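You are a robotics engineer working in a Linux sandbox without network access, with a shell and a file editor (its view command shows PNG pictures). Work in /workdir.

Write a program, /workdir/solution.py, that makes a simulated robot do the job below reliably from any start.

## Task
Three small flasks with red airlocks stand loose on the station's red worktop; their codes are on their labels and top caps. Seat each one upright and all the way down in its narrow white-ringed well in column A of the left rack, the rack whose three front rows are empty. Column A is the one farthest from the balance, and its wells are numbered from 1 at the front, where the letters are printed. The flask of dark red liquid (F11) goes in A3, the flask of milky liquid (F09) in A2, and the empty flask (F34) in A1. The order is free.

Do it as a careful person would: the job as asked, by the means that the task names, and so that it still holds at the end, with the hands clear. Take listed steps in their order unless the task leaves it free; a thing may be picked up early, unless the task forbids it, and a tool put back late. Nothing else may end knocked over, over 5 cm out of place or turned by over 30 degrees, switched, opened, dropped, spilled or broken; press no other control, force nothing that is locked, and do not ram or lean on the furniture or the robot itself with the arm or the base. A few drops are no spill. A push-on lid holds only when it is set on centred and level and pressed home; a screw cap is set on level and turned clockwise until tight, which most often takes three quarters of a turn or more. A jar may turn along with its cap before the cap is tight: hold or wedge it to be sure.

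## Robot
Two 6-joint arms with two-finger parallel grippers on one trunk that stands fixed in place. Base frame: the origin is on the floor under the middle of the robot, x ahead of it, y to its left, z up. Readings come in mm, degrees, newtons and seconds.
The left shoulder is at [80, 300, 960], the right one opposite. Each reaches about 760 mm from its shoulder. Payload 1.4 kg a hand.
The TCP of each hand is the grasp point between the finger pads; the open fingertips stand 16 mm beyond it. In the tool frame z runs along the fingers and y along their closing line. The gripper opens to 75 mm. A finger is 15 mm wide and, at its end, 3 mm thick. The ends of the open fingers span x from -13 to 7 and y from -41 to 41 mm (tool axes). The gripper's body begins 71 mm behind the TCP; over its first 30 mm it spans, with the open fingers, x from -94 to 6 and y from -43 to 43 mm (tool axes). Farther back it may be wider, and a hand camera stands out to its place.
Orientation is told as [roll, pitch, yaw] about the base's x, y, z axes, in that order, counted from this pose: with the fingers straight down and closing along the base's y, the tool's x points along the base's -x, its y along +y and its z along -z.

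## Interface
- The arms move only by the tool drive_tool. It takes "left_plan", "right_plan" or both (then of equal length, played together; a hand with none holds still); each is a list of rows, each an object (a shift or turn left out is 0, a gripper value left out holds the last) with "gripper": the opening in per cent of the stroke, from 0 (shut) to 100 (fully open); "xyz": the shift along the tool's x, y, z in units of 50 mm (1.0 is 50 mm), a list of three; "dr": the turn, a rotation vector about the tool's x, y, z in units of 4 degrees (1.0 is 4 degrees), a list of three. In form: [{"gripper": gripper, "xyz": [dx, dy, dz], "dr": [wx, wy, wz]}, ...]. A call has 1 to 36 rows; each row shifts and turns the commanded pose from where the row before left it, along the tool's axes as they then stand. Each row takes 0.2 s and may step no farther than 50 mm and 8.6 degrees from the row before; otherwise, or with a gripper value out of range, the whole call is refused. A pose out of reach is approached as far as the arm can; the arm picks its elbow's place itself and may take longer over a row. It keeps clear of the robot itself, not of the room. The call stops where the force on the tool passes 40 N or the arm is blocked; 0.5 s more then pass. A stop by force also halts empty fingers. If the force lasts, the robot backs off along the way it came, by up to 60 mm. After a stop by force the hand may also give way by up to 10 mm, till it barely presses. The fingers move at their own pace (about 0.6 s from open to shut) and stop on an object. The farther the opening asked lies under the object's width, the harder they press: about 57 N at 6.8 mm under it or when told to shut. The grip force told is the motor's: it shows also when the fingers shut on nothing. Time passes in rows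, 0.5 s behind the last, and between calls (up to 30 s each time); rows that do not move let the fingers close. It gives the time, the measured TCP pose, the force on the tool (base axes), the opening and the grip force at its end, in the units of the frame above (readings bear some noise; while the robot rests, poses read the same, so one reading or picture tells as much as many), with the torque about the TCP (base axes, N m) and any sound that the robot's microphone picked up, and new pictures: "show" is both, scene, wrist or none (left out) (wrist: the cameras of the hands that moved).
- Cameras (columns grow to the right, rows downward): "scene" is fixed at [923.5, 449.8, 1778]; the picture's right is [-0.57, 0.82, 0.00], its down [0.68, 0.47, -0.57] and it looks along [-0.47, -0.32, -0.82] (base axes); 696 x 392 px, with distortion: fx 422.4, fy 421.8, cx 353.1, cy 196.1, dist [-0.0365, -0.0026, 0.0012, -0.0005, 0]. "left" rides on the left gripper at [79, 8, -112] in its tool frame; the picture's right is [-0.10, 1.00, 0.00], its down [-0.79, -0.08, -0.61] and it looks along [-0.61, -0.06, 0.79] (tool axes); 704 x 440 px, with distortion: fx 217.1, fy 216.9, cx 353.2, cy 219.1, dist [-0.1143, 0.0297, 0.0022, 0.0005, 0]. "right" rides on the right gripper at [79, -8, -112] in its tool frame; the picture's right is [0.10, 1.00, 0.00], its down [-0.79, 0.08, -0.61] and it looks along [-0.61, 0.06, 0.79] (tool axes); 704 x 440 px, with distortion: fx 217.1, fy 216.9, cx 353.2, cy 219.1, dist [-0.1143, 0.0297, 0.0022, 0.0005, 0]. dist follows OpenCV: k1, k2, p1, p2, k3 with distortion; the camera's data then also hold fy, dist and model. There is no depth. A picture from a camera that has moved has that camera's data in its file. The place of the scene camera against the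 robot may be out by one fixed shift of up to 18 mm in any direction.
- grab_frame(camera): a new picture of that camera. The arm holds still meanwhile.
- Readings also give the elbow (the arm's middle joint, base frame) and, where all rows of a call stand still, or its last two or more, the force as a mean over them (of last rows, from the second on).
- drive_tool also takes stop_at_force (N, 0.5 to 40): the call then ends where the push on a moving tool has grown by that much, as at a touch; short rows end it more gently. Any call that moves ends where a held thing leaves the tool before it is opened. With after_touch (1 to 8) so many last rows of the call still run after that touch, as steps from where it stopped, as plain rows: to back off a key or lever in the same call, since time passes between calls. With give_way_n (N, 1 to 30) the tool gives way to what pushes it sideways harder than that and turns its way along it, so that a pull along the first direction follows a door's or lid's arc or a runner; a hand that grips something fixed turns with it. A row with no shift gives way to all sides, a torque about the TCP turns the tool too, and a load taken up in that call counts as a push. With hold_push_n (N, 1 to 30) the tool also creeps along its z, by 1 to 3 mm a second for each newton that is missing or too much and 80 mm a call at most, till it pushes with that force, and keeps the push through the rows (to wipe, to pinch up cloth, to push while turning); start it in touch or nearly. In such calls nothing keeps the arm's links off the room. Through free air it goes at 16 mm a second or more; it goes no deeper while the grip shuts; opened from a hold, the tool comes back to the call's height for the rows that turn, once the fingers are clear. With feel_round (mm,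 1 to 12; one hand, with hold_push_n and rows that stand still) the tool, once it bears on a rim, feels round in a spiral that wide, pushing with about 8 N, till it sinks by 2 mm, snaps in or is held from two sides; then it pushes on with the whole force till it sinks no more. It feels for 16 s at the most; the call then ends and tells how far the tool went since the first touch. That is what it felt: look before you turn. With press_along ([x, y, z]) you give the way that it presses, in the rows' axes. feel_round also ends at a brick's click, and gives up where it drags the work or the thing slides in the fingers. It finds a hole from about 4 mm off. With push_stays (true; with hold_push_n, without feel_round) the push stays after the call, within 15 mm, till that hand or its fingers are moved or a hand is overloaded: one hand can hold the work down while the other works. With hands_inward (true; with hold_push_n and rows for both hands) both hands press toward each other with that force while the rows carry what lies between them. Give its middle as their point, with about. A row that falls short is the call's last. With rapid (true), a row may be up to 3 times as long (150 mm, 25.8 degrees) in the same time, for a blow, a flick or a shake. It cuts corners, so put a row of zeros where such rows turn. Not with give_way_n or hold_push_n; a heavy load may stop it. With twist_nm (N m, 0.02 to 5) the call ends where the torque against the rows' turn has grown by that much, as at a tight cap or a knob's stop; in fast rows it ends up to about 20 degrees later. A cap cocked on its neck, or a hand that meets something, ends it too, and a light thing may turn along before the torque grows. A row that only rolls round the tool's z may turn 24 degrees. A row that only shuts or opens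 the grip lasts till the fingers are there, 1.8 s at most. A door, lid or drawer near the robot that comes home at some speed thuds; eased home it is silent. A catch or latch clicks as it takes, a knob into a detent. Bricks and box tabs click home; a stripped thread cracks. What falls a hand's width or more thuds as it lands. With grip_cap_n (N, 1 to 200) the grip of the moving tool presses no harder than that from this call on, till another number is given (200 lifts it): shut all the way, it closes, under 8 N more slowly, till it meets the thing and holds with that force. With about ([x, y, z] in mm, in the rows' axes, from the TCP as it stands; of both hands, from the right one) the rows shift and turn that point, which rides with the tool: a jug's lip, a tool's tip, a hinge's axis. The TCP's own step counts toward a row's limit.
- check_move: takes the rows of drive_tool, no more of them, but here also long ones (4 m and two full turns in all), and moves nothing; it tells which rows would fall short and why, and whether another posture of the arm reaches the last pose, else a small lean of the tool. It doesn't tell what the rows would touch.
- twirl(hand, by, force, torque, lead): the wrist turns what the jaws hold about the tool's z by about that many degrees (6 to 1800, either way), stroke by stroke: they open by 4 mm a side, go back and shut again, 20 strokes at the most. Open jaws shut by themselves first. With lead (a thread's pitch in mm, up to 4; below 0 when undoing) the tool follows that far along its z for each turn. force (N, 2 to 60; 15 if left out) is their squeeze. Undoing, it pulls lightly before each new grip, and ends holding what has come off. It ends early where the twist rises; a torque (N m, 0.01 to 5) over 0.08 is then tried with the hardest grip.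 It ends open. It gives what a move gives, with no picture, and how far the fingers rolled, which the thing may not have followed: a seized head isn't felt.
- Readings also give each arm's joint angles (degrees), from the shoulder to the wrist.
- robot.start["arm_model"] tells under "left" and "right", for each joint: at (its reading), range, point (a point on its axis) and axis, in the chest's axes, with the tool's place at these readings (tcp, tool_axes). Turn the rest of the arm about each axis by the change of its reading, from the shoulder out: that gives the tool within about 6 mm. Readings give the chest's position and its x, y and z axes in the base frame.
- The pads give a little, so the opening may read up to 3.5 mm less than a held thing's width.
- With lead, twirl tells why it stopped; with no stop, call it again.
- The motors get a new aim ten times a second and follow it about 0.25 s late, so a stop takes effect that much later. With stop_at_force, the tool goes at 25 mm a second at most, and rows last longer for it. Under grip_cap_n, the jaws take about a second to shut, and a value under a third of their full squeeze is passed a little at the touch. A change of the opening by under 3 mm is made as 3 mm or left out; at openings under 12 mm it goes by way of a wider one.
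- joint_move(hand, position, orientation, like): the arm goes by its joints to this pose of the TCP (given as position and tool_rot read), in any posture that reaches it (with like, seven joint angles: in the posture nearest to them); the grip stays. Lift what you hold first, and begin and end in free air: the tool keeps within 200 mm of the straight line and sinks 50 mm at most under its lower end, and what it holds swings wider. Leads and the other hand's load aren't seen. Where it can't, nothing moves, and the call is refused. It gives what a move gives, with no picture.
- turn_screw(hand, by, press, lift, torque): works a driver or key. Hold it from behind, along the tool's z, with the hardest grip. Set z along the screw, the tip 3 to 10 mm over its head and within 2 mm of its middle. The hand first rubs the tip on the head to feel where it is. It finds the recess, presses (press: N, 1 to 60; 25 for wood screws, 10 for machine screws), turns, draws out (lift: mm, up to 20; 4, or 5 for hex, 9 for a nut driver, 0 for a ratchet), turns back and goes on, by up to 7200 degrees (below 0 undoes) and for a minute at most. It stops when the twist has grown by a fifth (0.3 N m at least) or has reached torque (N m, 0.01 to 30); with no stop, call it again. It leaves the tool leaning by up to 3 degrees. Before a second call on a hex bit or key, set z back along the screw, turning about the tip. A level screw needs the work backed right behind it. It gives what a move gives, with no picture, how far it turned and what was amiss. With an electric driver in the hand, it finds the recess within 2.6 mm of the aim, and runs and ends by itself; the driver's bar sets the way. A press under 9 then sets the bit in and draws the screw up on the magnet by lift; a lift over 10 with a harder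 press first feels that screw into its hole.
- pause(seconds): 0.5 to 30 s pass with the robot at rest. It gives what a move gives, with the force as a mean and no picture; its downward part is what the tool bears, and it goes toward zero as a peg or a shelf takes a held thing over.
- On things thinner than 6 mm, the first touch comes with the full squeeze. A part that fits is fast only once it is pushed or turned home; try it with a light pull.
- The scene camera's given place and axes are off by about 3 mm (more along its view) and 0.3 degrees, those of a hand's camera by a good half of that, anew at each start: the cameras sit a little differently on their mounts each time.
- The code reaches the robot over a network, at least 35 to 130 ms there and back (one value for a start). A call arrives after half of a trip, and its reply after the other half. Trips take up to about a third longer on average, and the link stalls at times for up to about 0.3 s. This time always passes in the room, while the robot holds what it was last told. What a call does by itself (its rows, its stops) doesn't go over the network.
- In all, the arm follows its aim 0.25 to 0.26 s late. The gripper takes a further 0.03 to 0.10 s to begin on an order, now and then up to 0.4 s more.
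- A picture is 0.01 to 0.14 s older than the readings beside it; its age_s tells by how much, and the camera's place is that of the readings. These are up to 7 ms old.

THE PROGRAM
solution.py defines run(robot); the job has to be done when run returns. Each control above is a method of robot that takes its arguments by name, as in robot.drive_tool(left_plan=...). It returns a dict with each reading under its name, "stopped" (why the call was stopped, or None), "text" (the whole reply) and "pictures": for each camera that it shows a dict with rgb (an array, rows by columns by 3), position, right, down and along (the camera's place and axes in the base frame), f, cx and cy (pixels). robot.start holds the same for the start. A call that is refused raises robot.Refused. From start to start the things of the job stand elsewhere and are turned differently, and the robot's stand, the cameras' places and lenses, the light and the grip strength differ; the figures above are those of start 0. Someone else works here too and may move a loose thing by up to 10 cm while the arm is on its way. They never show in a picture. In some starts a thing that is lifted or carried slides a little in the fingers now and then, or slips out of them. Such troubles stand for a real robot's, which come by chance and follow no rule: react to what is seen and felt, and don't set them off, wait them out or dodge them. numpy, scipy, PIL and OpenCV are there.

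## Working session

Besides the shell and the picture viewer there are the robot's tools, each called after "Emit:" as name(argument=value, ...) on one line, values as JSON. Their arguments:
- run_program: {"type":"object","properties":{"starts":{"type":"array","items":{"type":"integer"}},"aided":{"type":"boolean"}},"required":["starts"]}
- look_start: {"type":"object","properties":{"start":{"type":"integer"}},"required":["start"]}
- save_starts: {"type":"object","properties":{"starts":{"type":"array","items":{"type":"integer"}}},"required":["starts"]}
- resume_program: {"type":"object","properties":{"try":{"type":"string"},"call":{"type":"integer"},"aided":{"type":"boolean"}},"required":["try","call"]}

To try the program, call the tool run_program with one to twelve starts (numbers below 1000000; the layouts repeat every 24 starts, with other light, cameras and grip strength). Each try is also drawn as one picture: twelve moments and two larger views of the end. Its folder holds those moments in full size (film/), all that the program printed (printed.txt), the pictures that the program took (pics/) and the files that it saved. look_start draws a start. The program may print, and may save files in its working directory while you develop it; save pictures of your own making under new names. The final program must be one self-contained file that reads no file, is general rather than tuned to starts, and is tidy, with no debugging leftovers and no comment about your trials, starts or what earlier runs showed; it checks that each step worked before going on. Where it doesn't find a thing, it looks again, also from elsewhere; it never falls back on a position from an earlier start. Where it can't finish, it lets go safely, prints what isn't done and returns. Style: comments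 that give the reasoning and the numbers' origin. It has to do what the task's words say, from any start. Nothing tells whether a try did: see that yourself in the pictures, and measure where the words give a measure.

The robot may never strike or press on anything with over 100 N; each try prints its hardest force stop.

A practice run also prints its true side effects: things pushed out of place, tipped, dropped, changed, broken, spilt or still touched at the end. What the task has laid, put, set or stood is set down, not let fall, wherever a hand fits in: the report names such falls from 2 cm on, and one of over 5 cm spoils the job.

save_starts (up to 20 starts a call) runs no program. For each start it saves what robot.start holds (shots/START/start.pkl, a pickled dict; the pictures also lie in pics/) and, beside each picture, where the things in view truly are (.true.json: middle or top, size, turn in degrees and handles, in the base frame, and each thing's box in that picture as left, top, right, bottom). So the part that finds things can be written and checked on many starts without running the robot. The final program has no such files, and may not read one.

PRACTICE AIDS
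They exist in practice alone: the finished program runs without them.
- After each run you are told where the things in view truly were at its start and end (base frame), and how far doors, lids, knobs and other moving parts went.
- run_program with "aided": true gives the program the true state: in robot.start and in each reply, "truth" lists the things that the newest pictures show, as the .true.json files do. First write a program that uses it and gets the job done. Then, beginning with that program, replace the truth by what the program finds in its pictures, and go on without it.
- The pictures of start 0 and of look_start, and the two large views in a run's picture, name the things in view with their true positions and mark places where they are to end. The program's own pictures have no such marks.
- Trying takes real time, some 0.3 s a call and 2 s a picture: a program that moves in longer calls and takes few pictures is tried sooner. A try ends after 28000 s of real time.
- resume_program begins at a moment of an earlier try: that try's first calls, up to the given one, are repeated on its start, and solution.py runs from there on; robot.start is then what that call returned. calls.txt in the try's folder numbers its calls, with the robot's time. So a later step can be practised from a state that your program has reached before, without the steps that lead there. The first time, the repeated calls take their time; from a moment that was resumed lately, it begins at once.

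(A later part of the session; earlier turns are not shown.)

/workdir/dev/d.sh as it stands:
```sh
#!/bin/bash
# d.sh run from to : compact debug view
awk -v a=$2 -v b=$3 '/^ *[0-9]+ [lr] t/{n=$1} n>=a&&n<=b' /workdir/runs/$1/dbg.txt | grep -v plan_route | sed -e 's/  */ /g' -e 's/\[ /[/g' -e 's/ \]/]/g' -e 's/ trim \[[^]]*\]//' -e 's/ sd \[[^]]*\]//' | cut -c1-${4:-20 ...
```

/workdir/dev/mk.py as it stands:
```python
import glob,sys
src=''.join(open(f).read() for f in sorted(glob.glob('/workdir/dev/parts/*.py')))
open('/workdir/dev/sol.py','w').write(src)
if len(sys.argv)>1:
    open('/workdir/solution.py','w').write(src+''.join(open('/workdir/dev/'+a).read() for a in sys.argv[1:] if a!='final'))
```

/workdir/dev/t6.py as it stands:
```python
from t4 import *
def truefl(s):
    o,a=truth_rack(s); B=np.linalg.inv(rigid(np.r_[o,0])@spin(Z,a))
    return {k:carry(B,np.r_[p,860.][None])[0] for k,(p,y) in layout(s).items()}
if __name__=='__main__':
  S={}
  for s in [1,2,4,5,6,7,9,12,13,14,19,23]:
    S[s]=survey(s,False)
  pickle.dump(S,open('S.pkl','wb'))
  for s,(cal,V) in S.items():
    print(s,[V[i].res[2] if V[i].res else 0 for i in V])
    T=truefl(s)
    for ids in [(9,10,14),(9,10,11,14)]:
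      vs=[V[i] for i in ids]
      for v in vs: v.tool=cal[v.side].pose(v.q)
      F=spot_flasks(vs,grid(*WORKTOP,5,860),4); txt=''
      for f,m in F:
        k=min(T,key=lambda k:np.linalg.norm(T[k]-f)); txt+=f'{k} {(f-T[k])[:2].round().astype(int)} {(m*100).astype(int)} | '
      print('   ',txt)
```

```bash
cd /workdir; ls runs | tail -30; cat runs/016_start4/printed.txt; dev/d.sh 016_start4 1 200 170 | grep -v "rack n\|TRUE \[" | head -170
```

```text
008_start0
009_start1
009_start12
009_start13
009_start14
009_start19
009_start2
009_start23
009_start4
009_start5
009_start6
009_start7
009_start9
010_start0
011_start0
012_start0
013_start0
014_start0
014_start1
014_start2
014_start3
015_start2
016_start2
016_start3
016_start4
016_start5
016_start6
016_start7
016_start8
016_start9
not all loose flasks are seen
not all loose flasks are seen
no free way for the hand
 1 r t2 start n5 at [396.4 -301. 996.6] h0 p90.1 miss [-1.4 -0.2 1.] lag 2 e [0. 0.1 -0.3 0.6 0.1 0.1] w75.0
 2 r t5 start n12 at [317.9 -300.2 1201.1] h-0 p48.0 miss [-2.1 0.4 1.1] lag 3 e [-0.1 -0.1 -0.3 0.4 -0.2 0.1] w75.0
 3 l t6 start n5 at [303.8 300.7 997.2] h-0 p90.2 miss [-1.5 0.2 1.] lag 4 e [0.1 -0.1 -0. 0.4 0.1 0.1] w75.0
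 4 l t9 start n12 at [315.6 301. 1201.4] h0 p47.9 miss [-4.4 0.5 1.4] lag 2 e [-0.1 -0.6 -0. 0.5 -0.3 -0.1] w75.0
 5 l t11 start n4 at [320.4 299.4 1199.9] h-0 p47.9 miss [0.4 -0.6 -0.1] lag 4 e [-0.2 -0.1 0.2 -0.2 -0.2 -0.1] w75.0
 6 l t11 start n1 at [320.2 299.7 1199.9] h-0 p47.9 miss [0.2 -0.3 -0.1] lag 0 e [-0.2 -0.1 0.2 -0.2 -0.2 -0.1] w75.0
 7 l t12 start n1 at [320.2 299.7 1199.9] h-0 p47.9 miss [0.2 -0.3 -0.1] lag 0 e [-0.2 -0.1 0.2 -0.2 -0.2 -0.1] w75.0
 8 l t16 start/travel n9 at [16.9 100.5 1169.3] h-31 p40.2 miss [-1. 0.3 -1.2] lag 5 e [0.1 -0.2 0.5 -0.1 0.2 0.] w75.0
 9 l t16 start/travel n1 at [16.5 100.7 1169.8] h-31 p40.3 miss [-1.4 0.2 -0.7] lag 2 e [0.1 -0.1 0.1 0.3 0.2 0.] w75.0
 10 l t17 start/travel n1 at [16.6 100.6 1169.8] h-31 p40.3 miss [-1.3 0.2 -0.7] lag 1 e [0.1 -0.1 0.1 0.3 0.2 0.] w75.0
 11 l t18 start n1 at [16.5 100.7 1170.] h-31 p40.3 miss [-1.4 0.2 -0.5] lag 1 e [0.1 -0.1 0.1 0.3 0.2 0.] w75.0
 12 l t20 start/travel n6 at [97.1 34.8 1149.1] h-34 p30.0 miss [-0.7 0.8 1.1] lag 5 e [0.1 -0. -0.3 0.3 0.2 0.1] w75.0
 13 l t21 start/travel n1 at [96.7 34.2 1149.5] h-34 p29.9 miss [-0.8 0.1 1.5] lag 2 e [0. -0.1 -0.2 0.2 0. -0.] w75.0
 14 l t22 start n1 at [96.7 34.3 1149.5] h-34 p29.9 miss [-0.7 0.2 1.5] lag 2 e [0.1 -0.1 -0.2 0.2 0.1 0.1] w75.0
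 TRUE
 15 l t25 step/survey/travel n13 at [-156.1 149.2 1200.9] h-45 p48.2 miss [1.2 -1.2 -1.3] lag 2 e [-0.2 0.3 0. -0. 0.1 -0.2] w75.0
 16 l t26 step/survey/travel n1 at [-155. 149. 1201.6] h-45 p47.9 miss [2.2 -0.5 -0.6] lag 2 e [-0. 0.3 0. -0.3 0.1 -0.2] w75.0
 17 l t27 step/survey n1 at [-155.1 149.3 1201.5] h-45 p48.0 miss [1.9 -0.4 -0.7] lag 1 e [-0. 0.3 -0.1 -0.2 0. -0.1] w75.0
 18 l t31 step/survey/travel n15 at [-295.7 167.6 1179.3] h-75 p48.1 miss [2.5 0.9 -2.4] lag 3 e [0.3 0.2 0.6 -0.5 0. 0.3] w75.0
 19 l t32 step/survey/travel n1 at [-295.7 168.4 1180.5] h-75 p47.9 miss [1.8 1.1 -1.2] lag 2 e [0.1 0.1 0.3 -0.3 -0.2 0.2] w75.0
 20 l t32 step/survey n1 at [-296.1 169.1 1181.3] h-75 p47.7 miss [0.9 0.9 -0.5] lag 1 e [0.1 -0. 0.3 -0.3 -0.1 0.3] w75.0
 21 l t36 step/survey/travel n15 at [-40.5 3.6 1197.7] h-93 p29.7 miss [-0.2 -1.6 0.2] lag 2 e [-0.1 -1. 1.6 -0.9 -0.2 -0.4] w75.0
 22 l t37 step/survey/travel n1 at [-40.6 3. 1199.6] h-93 p29.7 miss [0.4 -1.7 2.1] lag 1 e [-0.2 0.5 -1.5 0.9 -0.2 0.] w75.0
 23 l t38 step/survey/travel n1 at [-39.8 3.7 1199.2] h-93 p29.7 miss [-0.3 -0.9 1.7] lag 1 e [-0.1 0.4 -1.2 0.8 -0.2 0.] w75.0
 24 l t39 step/survey n1 at [-39.8 3.7 1199.2] h-93 p29.7 miss [-0.3 -0.9 1.7] lag 1 e [-0.1 0.4 -1.2 0.8 -0.2 0.] w75.0
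 spot_flasks [([-240.0, -216.0, 860.0], [55.0, 56.0, 63.0]), ([-268.0, -316.0, 860.0], [44.0, 56.0, 50.0]), ([-264.0, 76.0, 860.0], [0.0, 45.0, 0.0])]
 body_colour [0.550000011920929, 0.7099999785423279]
 body_colour None
 body_colour None
 25 l t42 step/survey/travel n12 at [-267.5 -78.4 1197.7] h-80 p37.8 miss [1. 0.3 -1.9] lag 1 e [0. 0. 0.5 -0.4 -0.1 -0.2] w75.0
 26 l t43 step/survey/travel n1 at [-267.6 -77.5 1199.4] h-80 p37.7 miss [0.1 0.3 -0.2] lag 1 e [0. -0. 0.1 -0. 0. -0.1] w75.0
 27 l t44 step/survey/travel n1 at [-267.5 -77.6 1199.4] h-80 p37.7 miss [0.2 0.4 -0.2] lag 1 e [0.1 0. 0. -0. 0. -0.1] w75.0
 28 l t45 step/survey n1 at [-267.5 -77.6 1199.5] h-80 p37.7 miss [0.2 0.4 -0.1] lag 1 e [0.1 0. -0. 0. 0. -0.1] w75.0
 spot_flasks [([-240.0, -216.0, 860.0], [55.0, 56.0, 63.0, 59.0]), ([-268.0, -316.0, 860.0], [44.0, 56.0, 50.0, 49.0]), ([-264.0, 76.0, 860.0], [0.0, 45.0, 0.0, 0.0])]
 body_colour [0.550000011920929, 0.7099999785423279]
 body_colour None
 body_colour None
 29 l t48 step/survey/travel n9 at [-340.5 -104.2 1193.7] h-45 p31.7 miss [-0.1 0.1 -1.3] lag 1 e [0. -1. 2.1 -1.2 0.2 0.5] w75.0
 30 l t49 step/survey/travel n1 at [-340.6 -104.3 1194.6] h-45 p31.8 miss [-0.1 -0. -0.4] lag 1 e [0.1 -0.1 0.2 -0.1 0.3 0.4] w75.0
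 31 l t50 step/survey/travel n1 at [-340.2 -104.2 1194.7] h-45 p31.8 miss [0.1 0.3 -0.3] lag 1 e [0.1 -0.2 0.3 -0.2 0.4 0.4] w75.0
 32 l t51 step/survey n1 at [-340.3 -104.1 1194.7] h-45 p31.8 miss [0. 0.3 -0.3] lag 1 e [0.1 -0.2 0.3 -0.2 0.4 0.4] w75.0
 spot_flasks [([-240.0, -216.0, 860.0], [55.0, 56.0, 63.0, 59.0, 46.0]), ([-268.0, -316.0, 860.0], [44.0, 56.0, 50.0, 49.0, 64.0]), ([-264.0, 76.0, 860.0], [0.0, 45.0, 0.
 body_colour [0.550000011920929, 0.7099999785423279]
 body_colour None
 body_colour None
 33 l t55 step/survey/travel n16 at [-378.7 136.6 1188.5] h-90 p47.7 miss [2. -1.2 -1.4] lag 2 e [-0.6 0.3 0.2 -0.2 -0.7 -0.6] w75.0
 34 l t56 step/survey/travel n1 at [-378.7 137.3 1189.7] h-90 p47.6 miss [1.3 -1.2 -0.2] lag 2 e [-0.2 0.3 -0.1 -0.1 -0.1 -0.4] w75.0
 35 l t57 step/survey/travel n1 at [-378.9 137.3 1189.7] h-90 p47.6 miss [1.2 -1.4 -0.2] lag 2 e [-0.5 0.3 -0.1 -0. -0.4 -0.6] w75.0
 36 l t58 step/survey n1 at [-378.9 137.3 1189.7] h-90 p47.6 miss [1.2 -1.4 -0.2] lag 2 e [-0.5 0.3 -0.1 -0. -0.4 -0.6] w75.0
 spot_flasks [([-268.0, -312.0, 860.0], [43.0, 55.0, 52.0, 51.0, 64.0, 59.0]), ([-240.0, -216.0, 860.0], [52.0, 56.0, 60.0, 59.0, 46.0, 34.0]), ([-260.0, 76.0, 860.0], [0
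 body_colour None
 body_colour [0.5299999713897705, 0.7099999785423279]
 body_colour None
 37 l t60 n4 at [-378.2 140.6 1192.] h-90 p46.8 miss [-2.1 0.3 2.4] lag 1 e [-0.1 -0.6 -0.1 -0.1 0. 0.1] w75.0
 38 l t64 step/survey/travel n16 at [-160.3 153.7 1201.6] h-45 p47.7 miss [0.2 -1.2 -0.2] lag 3 e [-0.3 0.3 -0.3 0.3 -0.1 -0.1] w75.0
 39 l t65 step/survey/travel n1 at [-160.1 154.2 1202.4] h-45 p47.4 miss [-0. -0.7 0.5] lag 1 e [-0.1 0.1 -0.2 0.1 0.1 0.] w75.0
 40 l t66 step/survey n1 at [-160.1 154.2 1202.4] h-45 p47.4 miss [-0. -0.7 0.5] lag 1 e [-0.1 0.1 -0.2 0.1 0.1 0.] w75.0
 41 l t70 step/survey/travel n15 at [-299.3 171.3 1178.2] h-75 p47.6 miss [1.6 -0.3 -2.6] lag 3 e [-0.4 -0.1 0.9 -0.6 -0.4 -0.3] w75.0
 42 l t70 step/survey/travel n1 at [-300.5 171.6 1179.3] h-75 p47.5 miss [1. -1.4 -1.5] lag 3 e [-0.8 -0.1 0.5 -0.4 -0.5 -0.5] w75.0
 43 l t71 step/survey/travel n1 at [-300.5 171.6 1179.3] h-75 p47.5 miss [1. -1.4 -1.5] lag 3 e [-0.8 -0.1 0.5 -0.4 -0.5 -0.5] w75.0
 44 l t72 step/survey n1 at [-300.5 171.6 1179.4] h-75 p47.5 miss [1. -1.4 -1.4] lag 3 e [-0.8 -0.1 0.5 -0.4 -0.5 -0.5] w75.0
 45 l t76 step/survey/travel n15 at [-39.7 7.8 1200.4] h-93 p29.7 miss [-2.9 1.1 2.2] lag 3 e [0.4 0.9 -2.5 1.7 -0.1 0.4] w75.0
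 46 l t77 step/survey/travel n1 at [-39.7 7.4 1200.5] h-93 p29.7 miss [-2.5 1.1 2.3] lag 1 e [0.3 1. -2.6 1.7 -0.1 0.4] w75.0
 47 l t78 step/survey n1 at [-39.6 7.4 1200.4] h-93 p29.7 miss [-2.6 1.2 2.2] lag 1 e [0.3 1.3 -3.1 2.1 -0. 0.5] w75.0
 spot_flasks [([-240.0, -212.0, 860.0], [57.0, 55.0, 64.0]), ([-268.0, -312.0, 860.0], [45.0, 39.0, 51.0]), ([-260.0, 80.0, 860.0], [0.0, 45.0, 0.0])]
 body_colour [0.5899999737739563, 0.7099999785423279]
 body_colour None
 body_colour None
 48 l t81 step/survey/travel n11 at [-267.1 -74.8 1201.5] h-80 p37.4 miss [-1.1 1.7 -0.9] lag 2 e [0.4 -0.5 0.9 -0.4 0.6 0.4] w75.0
 49 l t82 step/survey/travel n1 at [-266.7 -74.7 1201.6] h-80 p37.4 miss [-1.1 2.1 -0.8] lag 0 e [0.5 -0.5 0.9 -0.4 0.5 0.3] w75.0
 50 l t83 step/survey n1 at [-266.6 -74.6 1201.8] h-80 p37.4 miss [-1.3 2.3 -0.6] lag 0 e [0.5 -0.5 0.8 -0.4 0.5 0.3] w75.0
 spot_flasks [([-240.0, -212.0, 860.0], [57.0, 55.0, 64.0, 58.0]), ([-268.0, -312.0, 860.0], [45.0, 39.0, 51.0, 51.0]), ([-260.0, 80.0, 860.0], [0.0, 45.0, 0.0, 0.0])]
 body_colour [0.5899999737739563, 0.7099999785423279]
 body_colour None
 body_colour None
 51 l t86 step/survey/travel n9 at [-338.7 -102.8 1196.9] h-45 p31.6 miss [1.3 2. -0.2] lag 3 e [0.4 -0.2 0.3 -0.1 0.4 0.5] w75.0
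 52 l t87 step/survey/travel n1 at [-339. -104.6 1194.1] h-45 p31.8 miss [2.4 0.4 -3.1] lag 4 e [0.4 -0.4 1.5 -1. 0.4 0.2] w75.0
 53 l t88 step/survey/travel n1 at [-339. -104.6 1194.1] h-45 p31.8 miss [2.4 0.5 -3.] lag 4 e [0.4 -0.7 2. -1.3 0.5 0.3] w75.0
 54 l t88 step/survey/travel n1 at [-339. -104.6 1194.1] h-45 p31.8 miss [2.4 0.5 -3.] lag 4 e [0.4 -0.7 2. -1.3 0.5 0.3] w75.0
 55 l t89 step/survey n1 at [-339.1 -104.6 1194.2] h-45 p31.8 miss [2.3 0.5 -2.9] lag 4 e [0.4 -0.6 1.9 -1.2 0.5 0.3] w75.0
 spot_flasks [([-240.0, -212.0, 860.0], [57.0, 55.0, 64.0, 58.0, 47.0]), ([-268.0, -316.0, 860.0], [45.0, 34.0, 51.0, 53.0, 67.0]), ([-260.0, 80.0, 860.0], [0.0, 45.0, 0.
 body_colour [0.5899999737739563, 0.7099999785423279]
 body_colour None
 body_colour None
 56 l t94 step/survey/travel n15 at [-378.1 137.8 1188.] h-89 p47.7 miss [1.5 -0.4 -1.8] lag 3 e [-0.2 0.1 0.5 -0.3 -0.4 -0.4] w75.0
 57 l t95 step/survey/travel n1 at [-378.2 138. 1189.6] h-89 p47.5 miss [1.3 -0.5 -0.2] lag 2 e [-0.3 0.2 0. -0.2 -0.4 -0.3] w75.0
 58 l t95 step/survey/travel n1 at [-378.2 138.1 1189.6] h-89 p47.6 miss [1.1 -0.5 -0.2] lag 2 e [-0.2 0.2 -0.1 -0.1 -0.2 -0.2] w75.0
 59 l t96 step/survey n1 at [-378.2 138.1 1189.6] h-89 p47.5 miss [1.1 -0.5 -0.2] lag 2 e [-0.2 0.1 0. -0.2 -0.2 -0.2] w75.0
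 spot_flasks [([-240.0, -212.0, 860.0], [57.0, 55.0, 64.0, 58.0, 47.0, 33.0]), ([-268.0, -316.0, 860.0], [45.0, 34.0, 51.0, 53.0, 67.0, 56.0]), ([-260.0, 80.0, 860.0], [0
 body_colour [0.5799999833106995, 0.7099999785423279]
 body_colour None
 body_colour None
 60 l t98 n4 at [-378. 138. 1189.4] h-89 p47.6 miss [1.2 0. -0.2] lag 3 e [-0.1 0.2 -0.1 -0. -0.3 -0.2] w75.0
 61 l t102 step/survey/travel n16 at [-158.8 155.7 1201.1] h-44 p47.4 miss [-0.1 1.1 -0.3] lag 1 e [0.3 -0.1 0.2 -0.1 0.1 0.1] w75.0
 62 l t103 step/survey/travel n1 at [-159.4 155.9 1202.6] h-44 p47.1 miss [-0.7 0.8 1.2] lag 1 e [0.3 -0.2 -0. -0.1 0.1 0.1] w75.0
 63 l t104 step/survey n1 at [-159.5 155.9 1202.6] h-44 p47.2 miss [-0.8 0.7 1.2] lag 1 e [0.2 -0.1 -0.2 0.1 0.1 0.1] w75.0
 64 l t108 step/survey/travel n12 at [-298.8 171.9 1178.2] h-74 p47.5 miss [1.4 0.1 -2.2] lag 3 e [0.2 -0.1 0.8 -0.5 0.2 0.1] w75.0
 65 l t108 step/survey/travel n1 at [-298.9 172.4 1178.4] h-74 p47.5 miss [0.9 0.2 -2.] lag 3 e [0.2 -0.2 0.7 -0.4 0.2 0.2] w75.0
 66 l t109 step/survey n1 at [-298.9 172.5 1178.6] h-74 p47.4 miss [0.7 0.2 -1.8] lag 3 e [0.3 -0.2 0.7 -0.5 0.3 0.2] w75.0
 67 l t113 step/survey/travel n14 at [-43.6 5.4 1198.] h-92 p29.9 miss [0.2 -2.8 -0.1] lag 2 e [-0.4 -0.8 1.1 -0.3 -0.7 -0.3] w75.0
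 68 l t114 step/survey/travel n1 at [-43.5 5.4 1200.3] h-92 p29.8 miss [0.1 -2.6 2.2] lag 1 e [-0.4 0.1 -1.1 0.8 -0.7 -0.3] w75.0
 69 l t114 step/survey/travel n1 at [-43.5 5.4 1200.3] h-92 p29.8 miss [0.1 -2.6 2.2] lag 1 e [-0.4 0.1 -1.1 0.8 -0.7 -0.3] w75.0
 70 l t115 step/survey n1 at [-43.5 5.4 1200.3] h-92 p29.8 miss [0.1 -2.6 2.2] lag 1 e [-0.4 0.1 -1.1 0.8 -0.7 -0.3] w75.0
 spot_flasks [([-240.0, -212.0, 860.0], [56.0, 58.0, 63.0]), ([-268.0, -312.0, 860.0], [44.0, 42.0, 51.0]), ([-264.0, 76.0, 860.0], [0.0, 45.0, 0.0])]
 body_colour [0.5299999713897705, 0.7099999785423279]
 body_colour None
 body_colour [0.5600000023841858, 0.5]
 71 l t120 step/take/travel n12 at [-249.2 -167.4 1116.1] h-78 p35.1 miss [-0.5 0.1 -1.4] lag 6 e [0.1 -0.1 0.3 -0.1 0.1 -0.1] w75.0
 72 l t121 step/take/travel n1 at [-249.1 -167.4 1116.5] h-78 p35.0 miss [-0.5 0.2 -1.] lag 1 e [0.1 -0.2 0.4 -0.2 0.2 -0.] w75.0
 73 l t122 step/take n1 at [-248.9 -167.6 1116.5] h-78 p35.1 miss [-0.3 0.4 -1.] lag 1 e [0.1 -0.1 0.4 -0.2 0.3 -0.] w75.0
 spot_flasks [([-240.0, -212.0, 860.0], [54.0])]
 measure_flask [-242.3 -214.2 860.3] change [1.7 -2.7 0.3 0. 0. 0.] share 0.32
 74 l t123 step/take n5 at [-246.5 -192.1 1067.1] h-78 p34.7 miss [0. 0.4 1.8] lag 8 e [0.1 -0.2 0.1 -0.2 0.2 0.1] w75.0
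 75 l t124 step/take n1 at [-245.5 -191.7 1066.6] h-78 p34.9 miss [-0.2 1.5 1.3] lag 2 e [0.2 -0.1 -0.1 0.1 0.2 0.1] w75.0
 76 l t125 step/take/measure n1 at [-246. -191.8 1066.7] h-78 p34.8 miss [-0.2 1. 1.4] lag 1 e [0.2 -0.2 0.1 -0.1 0.3 0.1] w75.0
 measure_flask [-242.1 -213.8 859.7] change [-0.4 0.3 -0.6 0. 0. 0.] share 0.36
 77 l t127 step/take n6 at [-243.4 -214.7 1012.3] h-78 p34.9 miss [0.7 -1.5 0.1] lag 7 e [-0.2 0.1 -0.2 -0. -0. 0.] w75.0
 78 l t128 step/take n1 at [-242.5 -214.1 1011.9] h-78 p34.9 miss [0.3 -0.5 -0.3] lag 1 e [-0.1 0. 0.1 -0.2 -0. 0.] w75.0
 79 l t128 step/take/measure n1 at [-242.4 -214. 1011.8] h-78 p34.9 miss [0.2 -0.4 -0.4] lag 1 e [-0. 0. 0.1 -0.2 -0. 0.] w75.0
 measure_flask [-242.1 -212. 859.4] change [-1.7 0.3 -0.3 0. 0. 0.] share 0.29
 80 l t130 step/take n2 at [-242.6 -213.8 1011.7] h-78 p34.9 miss [0.3 -0.5 -0.4] lag 1 e [-0.1 0. 0.1 -0.2 -0. 0.] w42.9
 81 l t131 step/take/check_hold n1 at [-243. -212.1 859.4] h-78 p34.9 miss [0.3 -0.5 -0.4] lag 1 e [-0.1 0. 0.1 -0.2 -0. 0.] w42.9
 TRUE-model: foot [0.8 1.9 0.1] collar [1.2 1.2 0.1] tilt [0.1 -0.3] foot at [-241. -212.5 859.5] IH [0.1 1.2 -0.5]
 measure_flask [-242.1 -211.7 859.4] change [0. 1. -0. 0. 0. 0.] share 0.30
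 82 l t133 step/take n7 at [-242.2 -211. 900.1] h-78 p34.9 miss [-0.4 -0.5 0.3] lag 35 e [-0. -0.2 0.2 -0.1 0. -0.] w42.9
 83 l t134 step/take/check_hold n1 at [-242.1 -211.3 900.2] h-78 p34.8 miss [-0. -0.4 0.4] lag 35 e [-0. -0.2 0.4 -0.3 0. -0.] w42.9
 TRUE-model: foot [0.9 -0.1 -0.7] collar [1. -0.1 -0.7] tilt [-0.1 0.1] foot at [-242.1 -212.2 899.5] IH [0.8 0.9 -0.3]
 measure_flask [-242.3 -210.4 899.4] change [0. 0. 0. 0. -0. 0.] share 0.26
 84 l t140 step/insert/travel n22 at [84.3 2.1 975.2] h-36 p35.0 miss [-1.9 -1.1 0.6] lag 25 e [-0.2 -0.3 0.2 0.2 0.1 0.3] w42.9
 85 l t140 step/insert/travel n1 at [84.2 0.9 974.5] h-36 p35.0 miss [-1.4 -2.1 -0.1] lag 31 e [-0.2 -0.2 0.2 0.1 0.1 0.2] w42.9
 86 l t141 step/insert/check_hold n1 at [84.3 1.1 974.6] h-36 p35.0 miss [-1.4 -1.9 0.] lag 31 e [-0.2 -0.2 0.2 0.1 0.1 0.2] w42.9
 TRUE-model: foot [3.9 -0.2 0.9] collar [3.7 0.3 0.9] tilt [0. 0.1] foot at [87.3 -1.4 975.5] IH [-2.1 1.3 1.]
 measure_flask [84. 1.7 975.3] change [0. 0.6 0.3 0. -0. -0.] share 0.36
 87 l t144 step/insert/enter n8 at [86.5 2.2 922.7] h-36 p35.5 miss [-0.3 0.3 -4.8] lag 40 e [0. 0.6 -0.1 0. 0.1 0.2] w42.9
 88 l t146 step/insert n7 at [88.9 -0.3 892.6] h-36 p34.6 miss [2.1 -0.3 3.6] lag 32 e [-0.1 0.1 -0.7 0.3 -0. 0.2] w42.9
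 89 l t147 step/insert n4 at [88.9 -0.1 892.] h-36 p34.3 miss [2. -0.1 3.] lag 7 e [-0. -0.3 0.2 -0.5 0. 0.1] w42.9
 90 l t148 step/insert/check_hold n1 at [89.3 0.2 891.9] h-36 p34.3 miss [2.1 0.4 2.9] lag 6 e [0. -0.3 0.2 -0.5 0.1 0.2] w42.9
 TRUE-model: foot [3.8 -1.1 1.6] collar [3.3 -0.3 1.6] tilt [-0.8 0.2] foot at [91.6 -2.9 893.5] IH [-2.6 1.3 0.2]
 measure_flask [89.2 -0.2 892.2] change [0. -0.3 0. 0. 0. 0.] share 0.36
 91 l t149 step/release n2 at [87.5 0.7 891.2] h-36 p34.7 miss [0.2 0.1 1.9] lag 5 e [0.1 -0.2 -0. 0. 0.2 0.1] w57.9
 92 l t152 step/release n11 at [52.7 25. 1140.8] h-36 p35.2 miss [1.2 0.4 -0.6] lag 8 e [0.1 0.5 -0.7 0.4 0.1 -0.] w57.9
 93 l t153 step/release n2 at [51.7 24.8 1142.2] h-36 p35.0 miss [0.5 -0.3 0.8] lag 7 e [-0. 0.3 -0.6 0.4 -0. -0.3] w75.0
 94 l t154 step n1 at [51.9 24.9 1142.] h-36 p35.0 miss [0.6 -0.2 0.6] lag 1 e [0. 0.3 -0.6 0.3 0.1 -0.2] w75.0
 95 l t155 step n1 at [52. 25. 1142.] h-36 p35.0 miss [0.6 -0.1 0.6] lag 1 e [0. 0.3 -0.6 0.3 -0. -0.2] w75.0
 measure_flask [90.8 -3.8 891.6] change [3.7 -2. -1.4 0. 0. 0.] share 0.34
 96 l t158 step/survey/travel n12 at [-158. 154. 1199.1] h-45 p47.7 miss [1.4 0. -2.5] lag 2 e [-0.1 0. 0.6 -0.4 -0.2 -0.1] w75.0
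 97 l t159 step/survey/travel n1 at [-158.4 154.2 1200.9] h-45 p47.5 miss [1. -0.1 -0.7] lag 1 e [-0. 0.1 0.1 -0.2 -0. -0.] w75.0
 98 l t160 step/survey/travel n1 at [-158.2 154.4 1200.9] h-45 p47.5 miss [1. 0.1 -0.7] lag 1 e [0. 0.1 0.1 -0.2 0. 0.] w75.0
 99 l t161 step/survey n1 at [-158.2 154.4 1200.9] h-45 p47.5 miss [1. 0.1 -0.7] lag 1 e [0. 0.1 0.1 -0.2 0. 0.] w75.0
100 l t164 step/survey/travel n11 at [-296.5 171.5 1177.5] h-75 p47.4 miss [2.3 1.8 -3.1] lag 4 e [0.5 -0.3 1.3 -1. -0. 0.3] w75.0
101 l t165 step/survey/travel n1 at [-296.6 172.2 1177.3] h-75 p47.5 miss [1.7 1.9 -3.2] lag 4 e [0.7 -0.3 1.2 -0.9 0.2 0.5] w75.0
102 l t165 step/survey n1 at [-296.6 172.2 1177.4] h-75 p47.5 miss [1.7 1.9 -3.1] lag 4 e [0.7 -0.3 1.2 -0.8 0.2 0.5] w75.0
103 l t170 step/survey/travel n16 at [-42.2 4.7 1199.1] h-93 p29.5 miss [0.6 -1.7 0.8] lag 3 e [-0.2 -0. -0.2 0.2 0. -0.1] w75.0
104 l t171 step/survey/travel n1 at [-42.3 5.1 1199.5] h-93 p29.7 miss [0.2 -1.8 1.2] lag 1 e [-0.2 0.1 -0.7 0.6 -0.3 -0.2] w75.0
105 l t171 step/survey/travel n1 at [-42.3 5.1 1199.5] h-93 p29.7 miss [0.2 -1.8 1.2] lag 1 e [-0.2 0.1 -0.7 0.6 -0.3 -0.2] w75.0
106 l t172 step/survey n1 at [-42.3 5.1 1199.5] h-93 p29.7 miss [0.2 -1.8 1.2] lag 1 e [-0.2 0.1 -0.7 0.6 -0.3 -0.2] w75.0
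 spot_flasks [([-268.0, -312.0, 860.0], [61.0, 40.0, 65.0]), ([-264.0, 80.0, 860.0], [0.0, 43.0, 0.0])]
 body_colour [-0.44999998807907104, 0.36000001430511475]
 body_colour None
107 l t177 step/take/travel n16 at [-274. -266.2 1116.4] h-83 p15.1 miss [-1.2 -0. -1.2] lag 7 e [-0.1 -0.3 0.6 -0.2 -0.2 -0.] w75.0
108 l t178 step/take/travel n1 at [-274.3 -265.8 1116.5] h-83 p15.3 miss [-1.6 -0.2 -1.] lag 3 e [-0. -0.3 0.4 0.2 -0.1 0.] w75.0
109 l t179 step/take/travel n1 at [-274.3 -265.9 1116.6] h-83 p15.3 miss [-1.5 -0.3 -0.9] lag 3 e [-0.1 -0.2 0.3 0.2 -0.2 0.] w75.0
110 l t180 step/take n1 at [-274.3 -265.9 1116.7] h-83 p15.2 miss [-1.5 -0.3 -0.8] lag 3 e [-0.1 -0.3 0.5 0. -0.2 -0.] w75.0
 rack None
 spot_flasks [([-272.0, -314.0, 860.0], [59.0])]
 measure_flask [-268.9 -314.3 859.3] change [0.7 3. -0.7 0. 0. -0.] share 0.41
111 l t182 step/take n5 at [-271.8 -291. 1066.9] h-83 p14.6 miss [-0.9 0.2 2.6] lag 10 e [0. -0.4 0.4 -0.3 0. 0.] w75.0
112 l t182 step/take n1 at [-272.1 -290.8 1067.2] h-83 p14.6 miss [-1.2 -0.1 2.9] lag 3 e [-0. -0.5 0.4 -0.3 -0. 0.] w75.0
113 l t183 step/take/measure n1 at [-272.1 -290.9 1067.] h-83 p14.6 miss [-1.1 -0.1 2.7] lag 3 e [-0. -0.5 0.4 -0.3 -0. 0.] w75.0
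 rack None
```

View /workdir/runs/016_start4/film/12.png

```text
The path /workdir/runs/016_start4/film/12.png does not exist. Please provide a valid path.
```

```bash
cd /workdir; ls runs/016_start4 runs/016_start4/film; dev/d.sh 016_start4 113 200 170; cat dev/showlog.py dev/t10.py dev/lay.py
```

```text
runs/016_start4:
calls.txt
dbg.txt
film
film.png
log.pkl
pics
printed.txt
solution.py

runs/016_start4/film:
00_0s.png
01_11s.png
02_31s.png
03_42s.png
04_64s.png
05_76s.png
06_94s.png
07_108s.png
08_128s.png
09_148s.png
10_179s.png
11_194s.png
113 l t183 step/take/measure n1 at [-272.1 -290.9 1067.] h-83 p14.6 miss [-1.1 -0.1 2.7] lag 3 e [-0. -0.5 0.4 -0.3 -0. 0.] w75.0
 TRUE [-267.6 -314.6 859.5] [-263.6 77.6 859.5]
 rack None
 measure_flask [-269.1 -315. 858.6] change [0.7 -0.3 -0.7 0. 0. -0.] share 0.37
114 l t185 step/take n6 at [-268.9 -315. 1010.8] h-83 p15.2 miss [-0. 0.2 -0.3] lag 5 e [0. 0.1 -0.2 0.4 0. -0.1] w75.0
115 l t186 step/take n1 at [-269.4 -314.9 1009.7] h-83 p15.3 miss [-0.2 -0.3 -1.4] lag 3 e [-0.1 0.1 -0.1 0.3 -0.2 -0.1] w75.0
116 l t187 step/take/measure n1 at [-269.4 -314.9 1009.5] h-83 p15.3 miss [-0.2 -0.3 -1.6] lag 3 e [-0.1 0.1 -0.1 0.3 -0.2 -0.1] w75.0
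 TRUE [-267.6 -314.6 859.5] [-263.6 77.6 859.5]
 rack None
 measure_flask [-268.6 -313.6 856.9] change [-1.4 0.7 -1.7 0. 0. -0.] share 0.40
117 l t188 step/take n2 at [-269.2 -315.2 1010.8] h-83 p15.0 miss [0.2 -0.1 -0.3] lag 2 e [-0. 0.1 -0. -0.1 -0.2 -0.] w42.9
118 l t189 step/take/check_hold n1 at [-269.3 -313.7 856.9] h-83 p15.0 miss [0.2 -0. -0.3] lag 2 e [-0. 0.1 -0. -0.1 -0.2 -0.] w42.9
 TRUE-model: foot [0.8 2.1 3.6] collar [0.9 1.6 3.6] tilt [0. -0.2] foot at [-267.1 -314.2 860.5] IH [-1.9 1.6 -1.2]
 rack None
 measure_flask [-268.6 -313.6 857.5] change [0. 0.7 0.6 -0. 0. 0.] share 0.29
119 l t191 step/take n7 at [-269.1 -312.3 888.7] h-83 p16.0 miss [-1.1 -0.3 -9.2] lag 64 e [0.1 1. -0.5 0.5 0.3 -0.1] w42.9
120 l t192 step/take/check_hold n1 at [-269.1 -312.3 888.8] h-83 p16.0 miss [-1.1 -0.3 -9.1] lag 64 e [0.1 1. -0.5 0.5 0.4 -0.1] w42.9
 TRUE-model: foot [1.1 -0.4 0.7] collar [0.9 -1.2 0.7] tilt [1. -0.1] foot at [-269.4 -313.5 889.5] IH [0.2 -0.5 -0.6]
 rack None
 measure_flask [-268.8 -312.3 888.5] change [0. 0.3 -0.3 0. -0. -0.] share 0.31
121 l t194 n1 at [-268.9 -312.5 888.8] h-83 p15.9 miss [-0.8 -0.4 -8.8] lag 63 e [0.1 1. -0.4 0.4 0.4 -0.1] w42.9
 TRUE-model: foot [0.9 -0.7 0.7] collar [0.9 -1.5 0.7] tilt [1. -0.1] foot at [-269.4 -313.5 889.5] IH [0.5 -0.5 -0.5]
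 rack None
import sys,pickle,cv2,numpy as np
sys.path.insert(0,'dev')
from mont import *
L=pickle.load(open(sys.argv[1],'rb')); ims=[]
idx=[int(a) for a in sys.argv[3:]]
k=0
for i,e in enumerate(L):
    for cam,p in e['r'].get('pictures',{}).items():
        if cam=='scene': continue
        if e['tag']=='start': continue
        if not idx or k in idx:
            im=np.ascontiguousarray(p['rgb'][::-1,::-1,::-1]); im=(255*(im/255.)**.8).astype(np.uint8)
            cv2.putText(im,f'{k} {i} {cam} {e["tag"]}',(5,15),0,.5,(0,255,255),1); ims.append(im)
        k+=1
mont(ims,2,sys.argv[2])
from t6 import *
class A:
    def __init__(s,side,l):
        o,a=truth_rack(l); s.calibration=Calibration(np.linalg.inv(rigid(np.r_[o,0])@spin(Z,a))@rigid(ARM_ORIGIN[side]))
if __name__=='__main__':
  for l in range(24):
    arm=A('left',l); T=truefl(l); t=time.time(); res=[]; memo={}
    W={k:well(r)+WELL_FLOOR_Z*Z for k,r in ROWS.items()}
    for order in itertools.permutations(T):
        ms=[]
        for i,k in enumerate(order):
            key=(k,frozenset(order[:i]))
            if key not in memo: memo[key]=plan_move(arm,T[k],W[k],[W[j] for j in order[:i]]+[T[j] for j in order[i+1:]])
            ms.append(memo[key])
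        res.append((sum(m.cost for m in ms),order,ms))
    res.sort(key=lambda r:r[0]); c,order,ms=res[0]; a=truth_rack(l)[1]
    print(l,' | '.join(f'{k} c{m.cost:.1f} th{m.grasp[4]:.0f} pick{m.grasp[3]+a:.0f} put{m.heading+a:.0f} b{m.retreat[0]:.0f}' for k,m in zip(order,ms)),'next %.1f'%res[1][0],'t%.1f'%(time.time()-t))
import pickle,json,sys,numpy as np
sys.path.insert(0,'/workdir/dev')
from vis0 import *
def layout(s):
    t=json.load(open(f'/workdir/shots/{s%24}/pics/000_scene.true.json'))
    out={}
    for f in ['scene','left','right']:
      for ss in [s%24,s%24+24]:
        try: t=json.load(open(f'/workdir/shots/{ss}/pics/000_{f}.true.json'))
        except Exception: continue
        for e in (t if isinstance(t,list) else t.get('things',[])):
            if e['name']=='airlock' and e['foot_top_z'][0]<1005:
                k={83:'F34',84:'F11',89:'F09'}[int(e['size'][2])]; out[k]=(np.array(e['centre'][:2]),e['yaw'])
    return out
if __name__=='__main__':
  np.set_printoptions(precision=3,suppress=True,linewidth=150)
  st=pickle.load(open('shots/0/start.pkl','rb')); m=st['arm_model']['left']
  for k in m: print(k,np.array(m[k]).tolist())
  M=Model(st,'left'); p,R,pts,axs=M.fk(np.array([0,0,0,0,0,90,0.]),True); print(p,R,pts,axs)
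  for s in range(24):
    o,a=truth_rack(s); L=layout(s); Rz=Rot.from_euler('z',a,degrees=True).as_matrix()[:2,:2]
    st=pickle.load(open(f'shots/{s}/start.pkl','rb'))
    print(s,' '.join(f"{k} uv({(Rz.T@(L[k][0]-o))[0]:.0f},{(Rz.T@(L[k][0]-o))[1]:.0f}) r{np.hypot(*(L[k][0]-[60,300])):.0f} az{np.degrees(np.arctan2(*(L[k][0]-[60,300])[::-1])):.0f} y{L[k][1]:.0f}|" for k in ['F11','F09','F34'] if k in L),np.round(st['left_position']).astype(int).tolist(),np.round(st['right_position']).astype(int).tolist())
```

View /workdir/runs/016_start4/film.png

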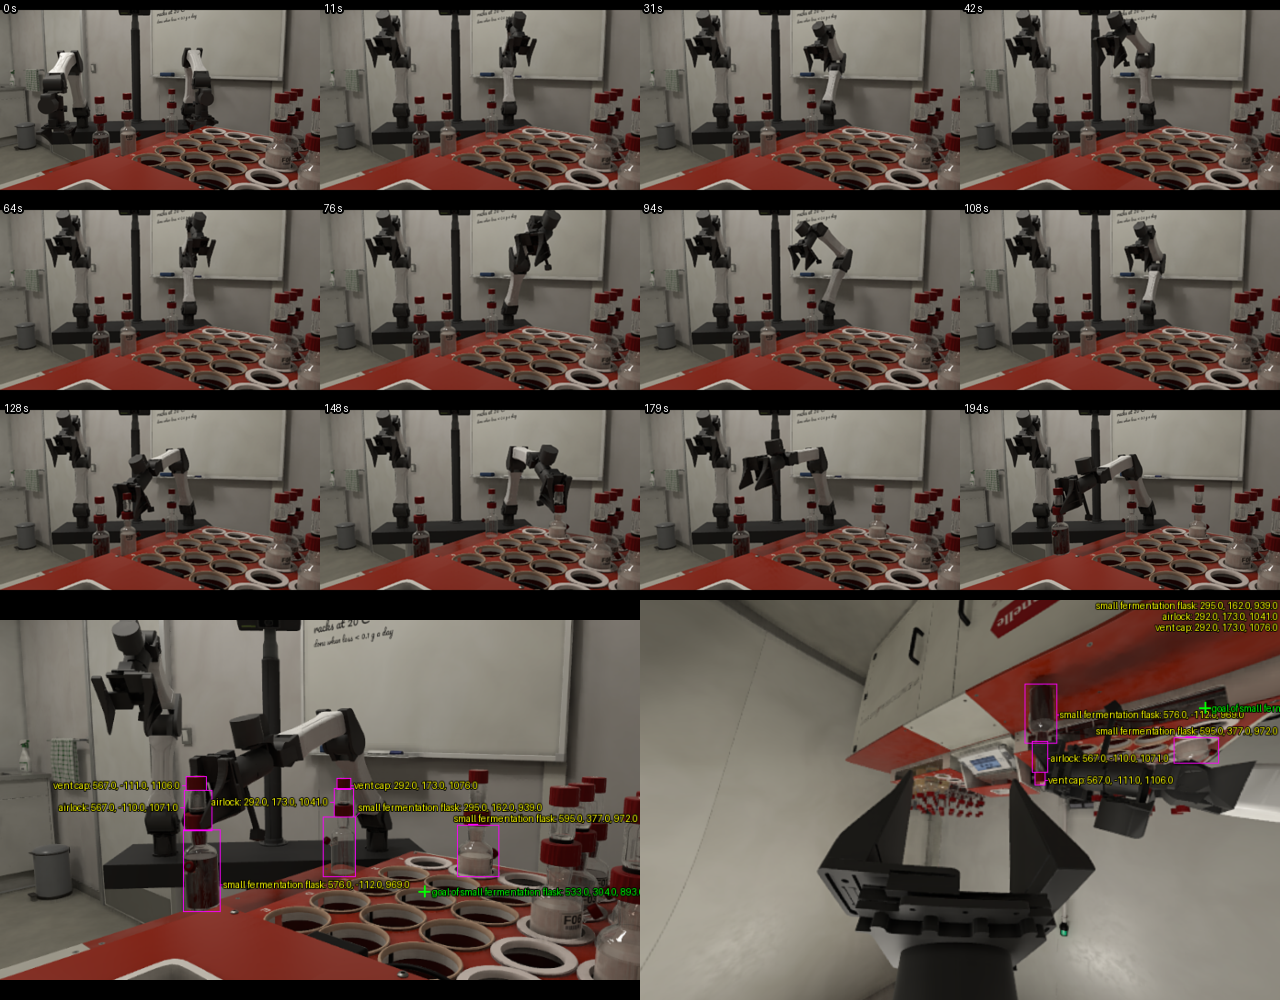

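```bash
cd /workdir; python dev/lay.py 2>&1 | tail -24; python dev/mk.py >/dev/null; cd dev; python t10.py
```

```text
0 F11 uv(-285,-269) r603 az-40 y-30| F09 uv(-262,-98) r436 az-35 y-70| F34 uv(-181,43) r329 az-17 y19| [307, 300, 884] [396, -303, 884]
1 F11 uv(-217,-286) r630 az-34 y-2| F09 uv(-222,-55) r404 az-28 y46| F34 uv(-233,48) r302 az-25 y113| [306, 299, 885] [399, -298, 884]
2 F11 uv(-232,-260) r601 az-35 y-64| F09 uv(-281,-142) r477 az-38 y-109| F34 uv(-275,63) r276 az-32 y-165| [309, 300, 886] [397, -302, 884]
3 F11 uv(-132,-268) r634 az-26 y-57| F09 uv(-197,-155) r506 az-29 y-8| F34 uv(-175,-14) r382 az-20 y65| [307, 303, 885] [398, -303, 884]
4 F11 uv(-267,-314) r649 az-39 y77| F09 uv(-242,-213) r553 az-35 y159| F34 uv(-263,78) r264 az-29 y16| [305, 300, 886] [398, -301, 886]
5 F11 uv(-305,-295) r627 az-42 y111| F09 uv(-108,-138) r522 az-19 y-75| F34 uv(-276,46) r293 az-33 y-2| [306, 303, 885] [398, -300, 884]
6 F11 uv(-293,-229) r563 az-40 y-17| F09 uv(-163,-79) r446 az-22 y-72| F34 uv(-145,65) r329 az-9 y-143| [289, 377, 888] [397, -300, 883]
7 F11 uv(-293,-326) r659 az-41 y-140| F09 uv(-129,-118) r495 az-20 y-68| F34 uv(-262,-39) r379 az-33 y-130| [306, 302, 887] [398, -300, 886]
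8 F11 uv(-272,-360) r695 az-40 y86| F09 uv(-214,-90) r439 az-29 y-153| F34 uv(-225,19) r333 az-25 y-132| [306, 301, 887] [400, -301, 887]
9 F11 uv(-110,-347) r716 az-26 y-44| F09 uv(-301,-164) r497 az-41 y-148| F34 uv(-152,-9) r388 az-16 y-171| [304, 302, 886] [397, -300, 885]
10 F11 uv(-215,-285) r640 az-29 y-131| F09 uv(-201,-146) r513 az-24 y6| F34 uv(-179,-8) r399 az-13 y-59| [306, 302, 885] [398, -298, 884]
11 F11 uv(-217,-317) r660 az-35 y-66| F09 uv(-288,-45) r380 az-38 y-20| F34 uv(-165,42) r337 az-14 y-60| [290, 376, 887] [398, -299, 884]
12 F11 uv(-117,-273) r643 az-25 y44| F09 uv(-293,-80) r415 az-39 y-22| F34 uv(-115,-111) r496 az-18 y-70| [306, 298, 884] [398, -300, 884]
13 F11 uv(-146,-413) r769 az-31 y52| F09 uv(-285,-187) r522 az-39 y-68| F34 uv(-165,-77) r444 az-22 y-121| [306, 298, 885] [398, -301, 885]
14 F11 uv(-297,-248) r587 az-36 y-86| F09 uv(-188,-184) r553 az-24 y-163| F34 uv(-183,-22) r409 az-15 y-105| [306, 300, 885] [398, -302, 884]
15 F11 uv(-282,-310) r644 az-40 y135| F09 uv(-209,-120) r470 az-29 y-124| F34 uv(-189,53) r316 az-17 y-83| [293, 377, 886] [398, -300, 886]
16 F11 uv(-242,-198) r538 az-35 y-43| F09 uv(-130,-162) r536 az-22 y-88| F34 uv(-286,72) r265 az-34 y38| [306, 299, 885] [396, -299, 884]
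17 F11 uv(-154,-242) r602 az-27 y-39| F09 uv(-245,-123) r464 az-33 y162| F34 uv(-199,22) r339 az-21 y15| [308, 299, 885] [397, -300, 885]
18 F11 uv(-260,-304) r640 az-38 y178| F09 uv(-206,-84) r436 az-27 y-176| F34 uv(-120,31) r371 az-9 y-117| [293, 378, 885] [396, -298, 884]
19 F11 uv(-273,-171) r507 az-38 y177| F09 uv(-158,-108) r475 az-23 y74| F34 uv(-167,17) r358 az-17 y104| [306, 300, 885] [398, -300, 884]
20 F11 uv(-238,-336) r675 az-37 y-24| F09 uv(-110,-146) r529 az-20 y35| F34 uv(-215,-92) r441 az-29 y-58| [307, 300, 886] [398, -298, 885]
21 F11 uv(-145,-384) r741 az-30 y-97| F09 uv(-208,-93) r444 az-28 y-144| F34 uv(-282,17) r320 az-35 y145| [307, 300, 885] [399, -302, 885]
22 F11 uv(-280,-212) r547 az-39 y65| F09 uv(-262,-116) r454 az-35 y-116| F34 uv(-153,13) r368 az-15 y-39| [302, 300, 888] [398, -303, 885]
23 F11 uv(-198,-345) r595 az-43 y-173| F09 uv(-300,-71) r358 az-22 y23| F34 uv(-236,48) r396 az-2 y152| [380, 407, 890] [399, -300, 886]
0 F11 c1.9 th25 pick-15 put12 b-45 | F09 c0.1 th35 pick-35 put7 b-45 | F34 c0.0 th40 pick-17 put0 b-45 next 5.0 t0.5
1 F11 c1.3 th25 pick-24 put12 b-45 | F34 c0.0 th40 pick-25 put0 b-45 | F09 c3.1 th30 pick-28 put-28 b-45 next 4.5 t0.5
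2 F11 c2.8 th25 pick-65 put12 b-45 | F09 c0.3 th35 pick-28 put7 b-45 | F34 c0.0 th40 pick-32 put0 b-45 next 6.0 t0.5
3 F11 c4.2 th25 pick-51 put12 b-45 | F09 c0.2 th35 pick-19 put7 b-45 | F34 c0.0 th40 pick-20 put0 b-45 next 6.2 t0.5
4 F09 c0.1 th35 pick-35 put7 b-45 | F34 c0.0 th40 pick-29 put0 b-45 | F11 c6.0 th20 pick-39 put-18 b-45 next 6.1 t0.5
5 F11 c1.2 th25 pick-42 put12 b-45 | F09 c0.1 th35 pick-19 put7 b-45 | F34 c0.0 th40 pick-33 put0 b-45 next 4.3 t0.5
6 F11 c1.2 th25 pick-40 put12 b-45 | F09 c0.1 th35 pick-17 put7 b-45 | F34 c0.0 th40 pick-9 put0 b-45 next 4.3 t0.5
7 F11 c1.2 th25 pick-41 put12 b-45 | F09 c0.1 th35 pick-20 put7 b-45 | F34 c0.0 th40 pick-33 put0 b-45 next 4.3 t0.5
8 F11 c3.4 th15 pick-40 put12 b-45 | F34 c0.0 th40 pick-25 put0 b-45 | F09 c3.1 th30 pick-29 put-28 b-45 next 6.6 t0.5
9 F11 c8.1 th10 pick-26 put12 b-45 | F09 c0.1 th35 pick-41 put7 b-45 | F34 c0.0 th40 pick-16 put0 b-45 next 9.4 t0.5
10 F11 c4.1 th15 pick-4 put15 b-45 | F09 c0.6 th30 pick-14 put10 b-45 | F34 c0.0 th40 pick-13 put4 b-45 next 8.5 t0.5
11 F11 c1.3 th25 pick-35 put12 b-45 | F09 c0.1 th35 pick-38 put7 b-45 | F34 c0.0 th40 pick-14 put0 b-45 next 4.4 t0.5
12 F11 c1.6 th25 pick-5 put12 b-45 | F09 c0.1 th35 pick-39 put7 b-45 | F34 c0.0 th40 pick-18 put0 b-45 next 4.4 t0.6
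13 F11 c1017.2 th25 pick-31 put12 b-45 | F09 c0.1 th35 pick-39 put7 b-45 | F34 c0.0 th40 pick-22 put0 b-45 next 1020.3 t0.5
14 F11 c3.4 th15 pick-36 put15 b-45 | F09 c0.7 th30 pick-9 put10 b-45 | F34 c0.0 th40 pick-15 put4 b-45 next 7.8 t0.6
15 F11 c1.2 th25 pick-35 put12 b-45 | F09 c0.1 th35 pick-24 put7 b-45 | F34 c0.0 th40 pick-17 put0 b-45 next 4.3 t0.6
16 F11 c1.2 th25 pick-35 put12 b-45 | F09 c0.1 th35 pick-22 put7 b-45 | F34 c0.0 th40 pick-34 put0 b-45 next 4.3 t0.5
17 F11 c1.7 th25 pick-47 put12 b-45 | F09 c0.1 th35 pick-28 put7 b-45 | F34 c0.0 th40 pick-21 put0 b-45 next 4.8 t0.6
18 F11 c1.2 th25 pick-38 put12 b-45 | F09 c0.1 th35 pick-27 put7 b-45 | F34 c0.0 th40 pick-9 put0 b-45 next 4.3 t0.6
19 F11 c1.2 th25 pick-38 put12 b-45 | F09 c0.9 th35 pick-3 put7 b-45 | F34 c0.0 th40 pick-17 put0 b-45 next 4.3 t0.6
20 F11 c1.8 th20 pick-32 put12 b-45 | F09 c0.8 th35 pick-45 put7 b-45 | F34 c0.0 th40 pick-29 put0 b-45 next 4.9 t0.6
21 F11 c1017.2 th25 pick-30 put12 b-45 | F09 c0.5 th35 pick-43 put7 b-45 | F34 c0.0 th40 pick-35 put0 b-45 next 1020.3 t0.5
22 F09 c0.1 th35 pick-35 put7 b-45 | F34 c0.0 th40 pick-15 put0 b-45 | F11 c6.0 th20 pick-39 put-18 b-45 next 6.1 t0.5
23 F11 c1016.1 th35 pick-43 put-4 b-45 | F09 c1016.0 th40 pick-22 put-5 b-45 | F34 c1.8 th20 pick-2 put-6 b-45 next 2041.7 t0.6
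```

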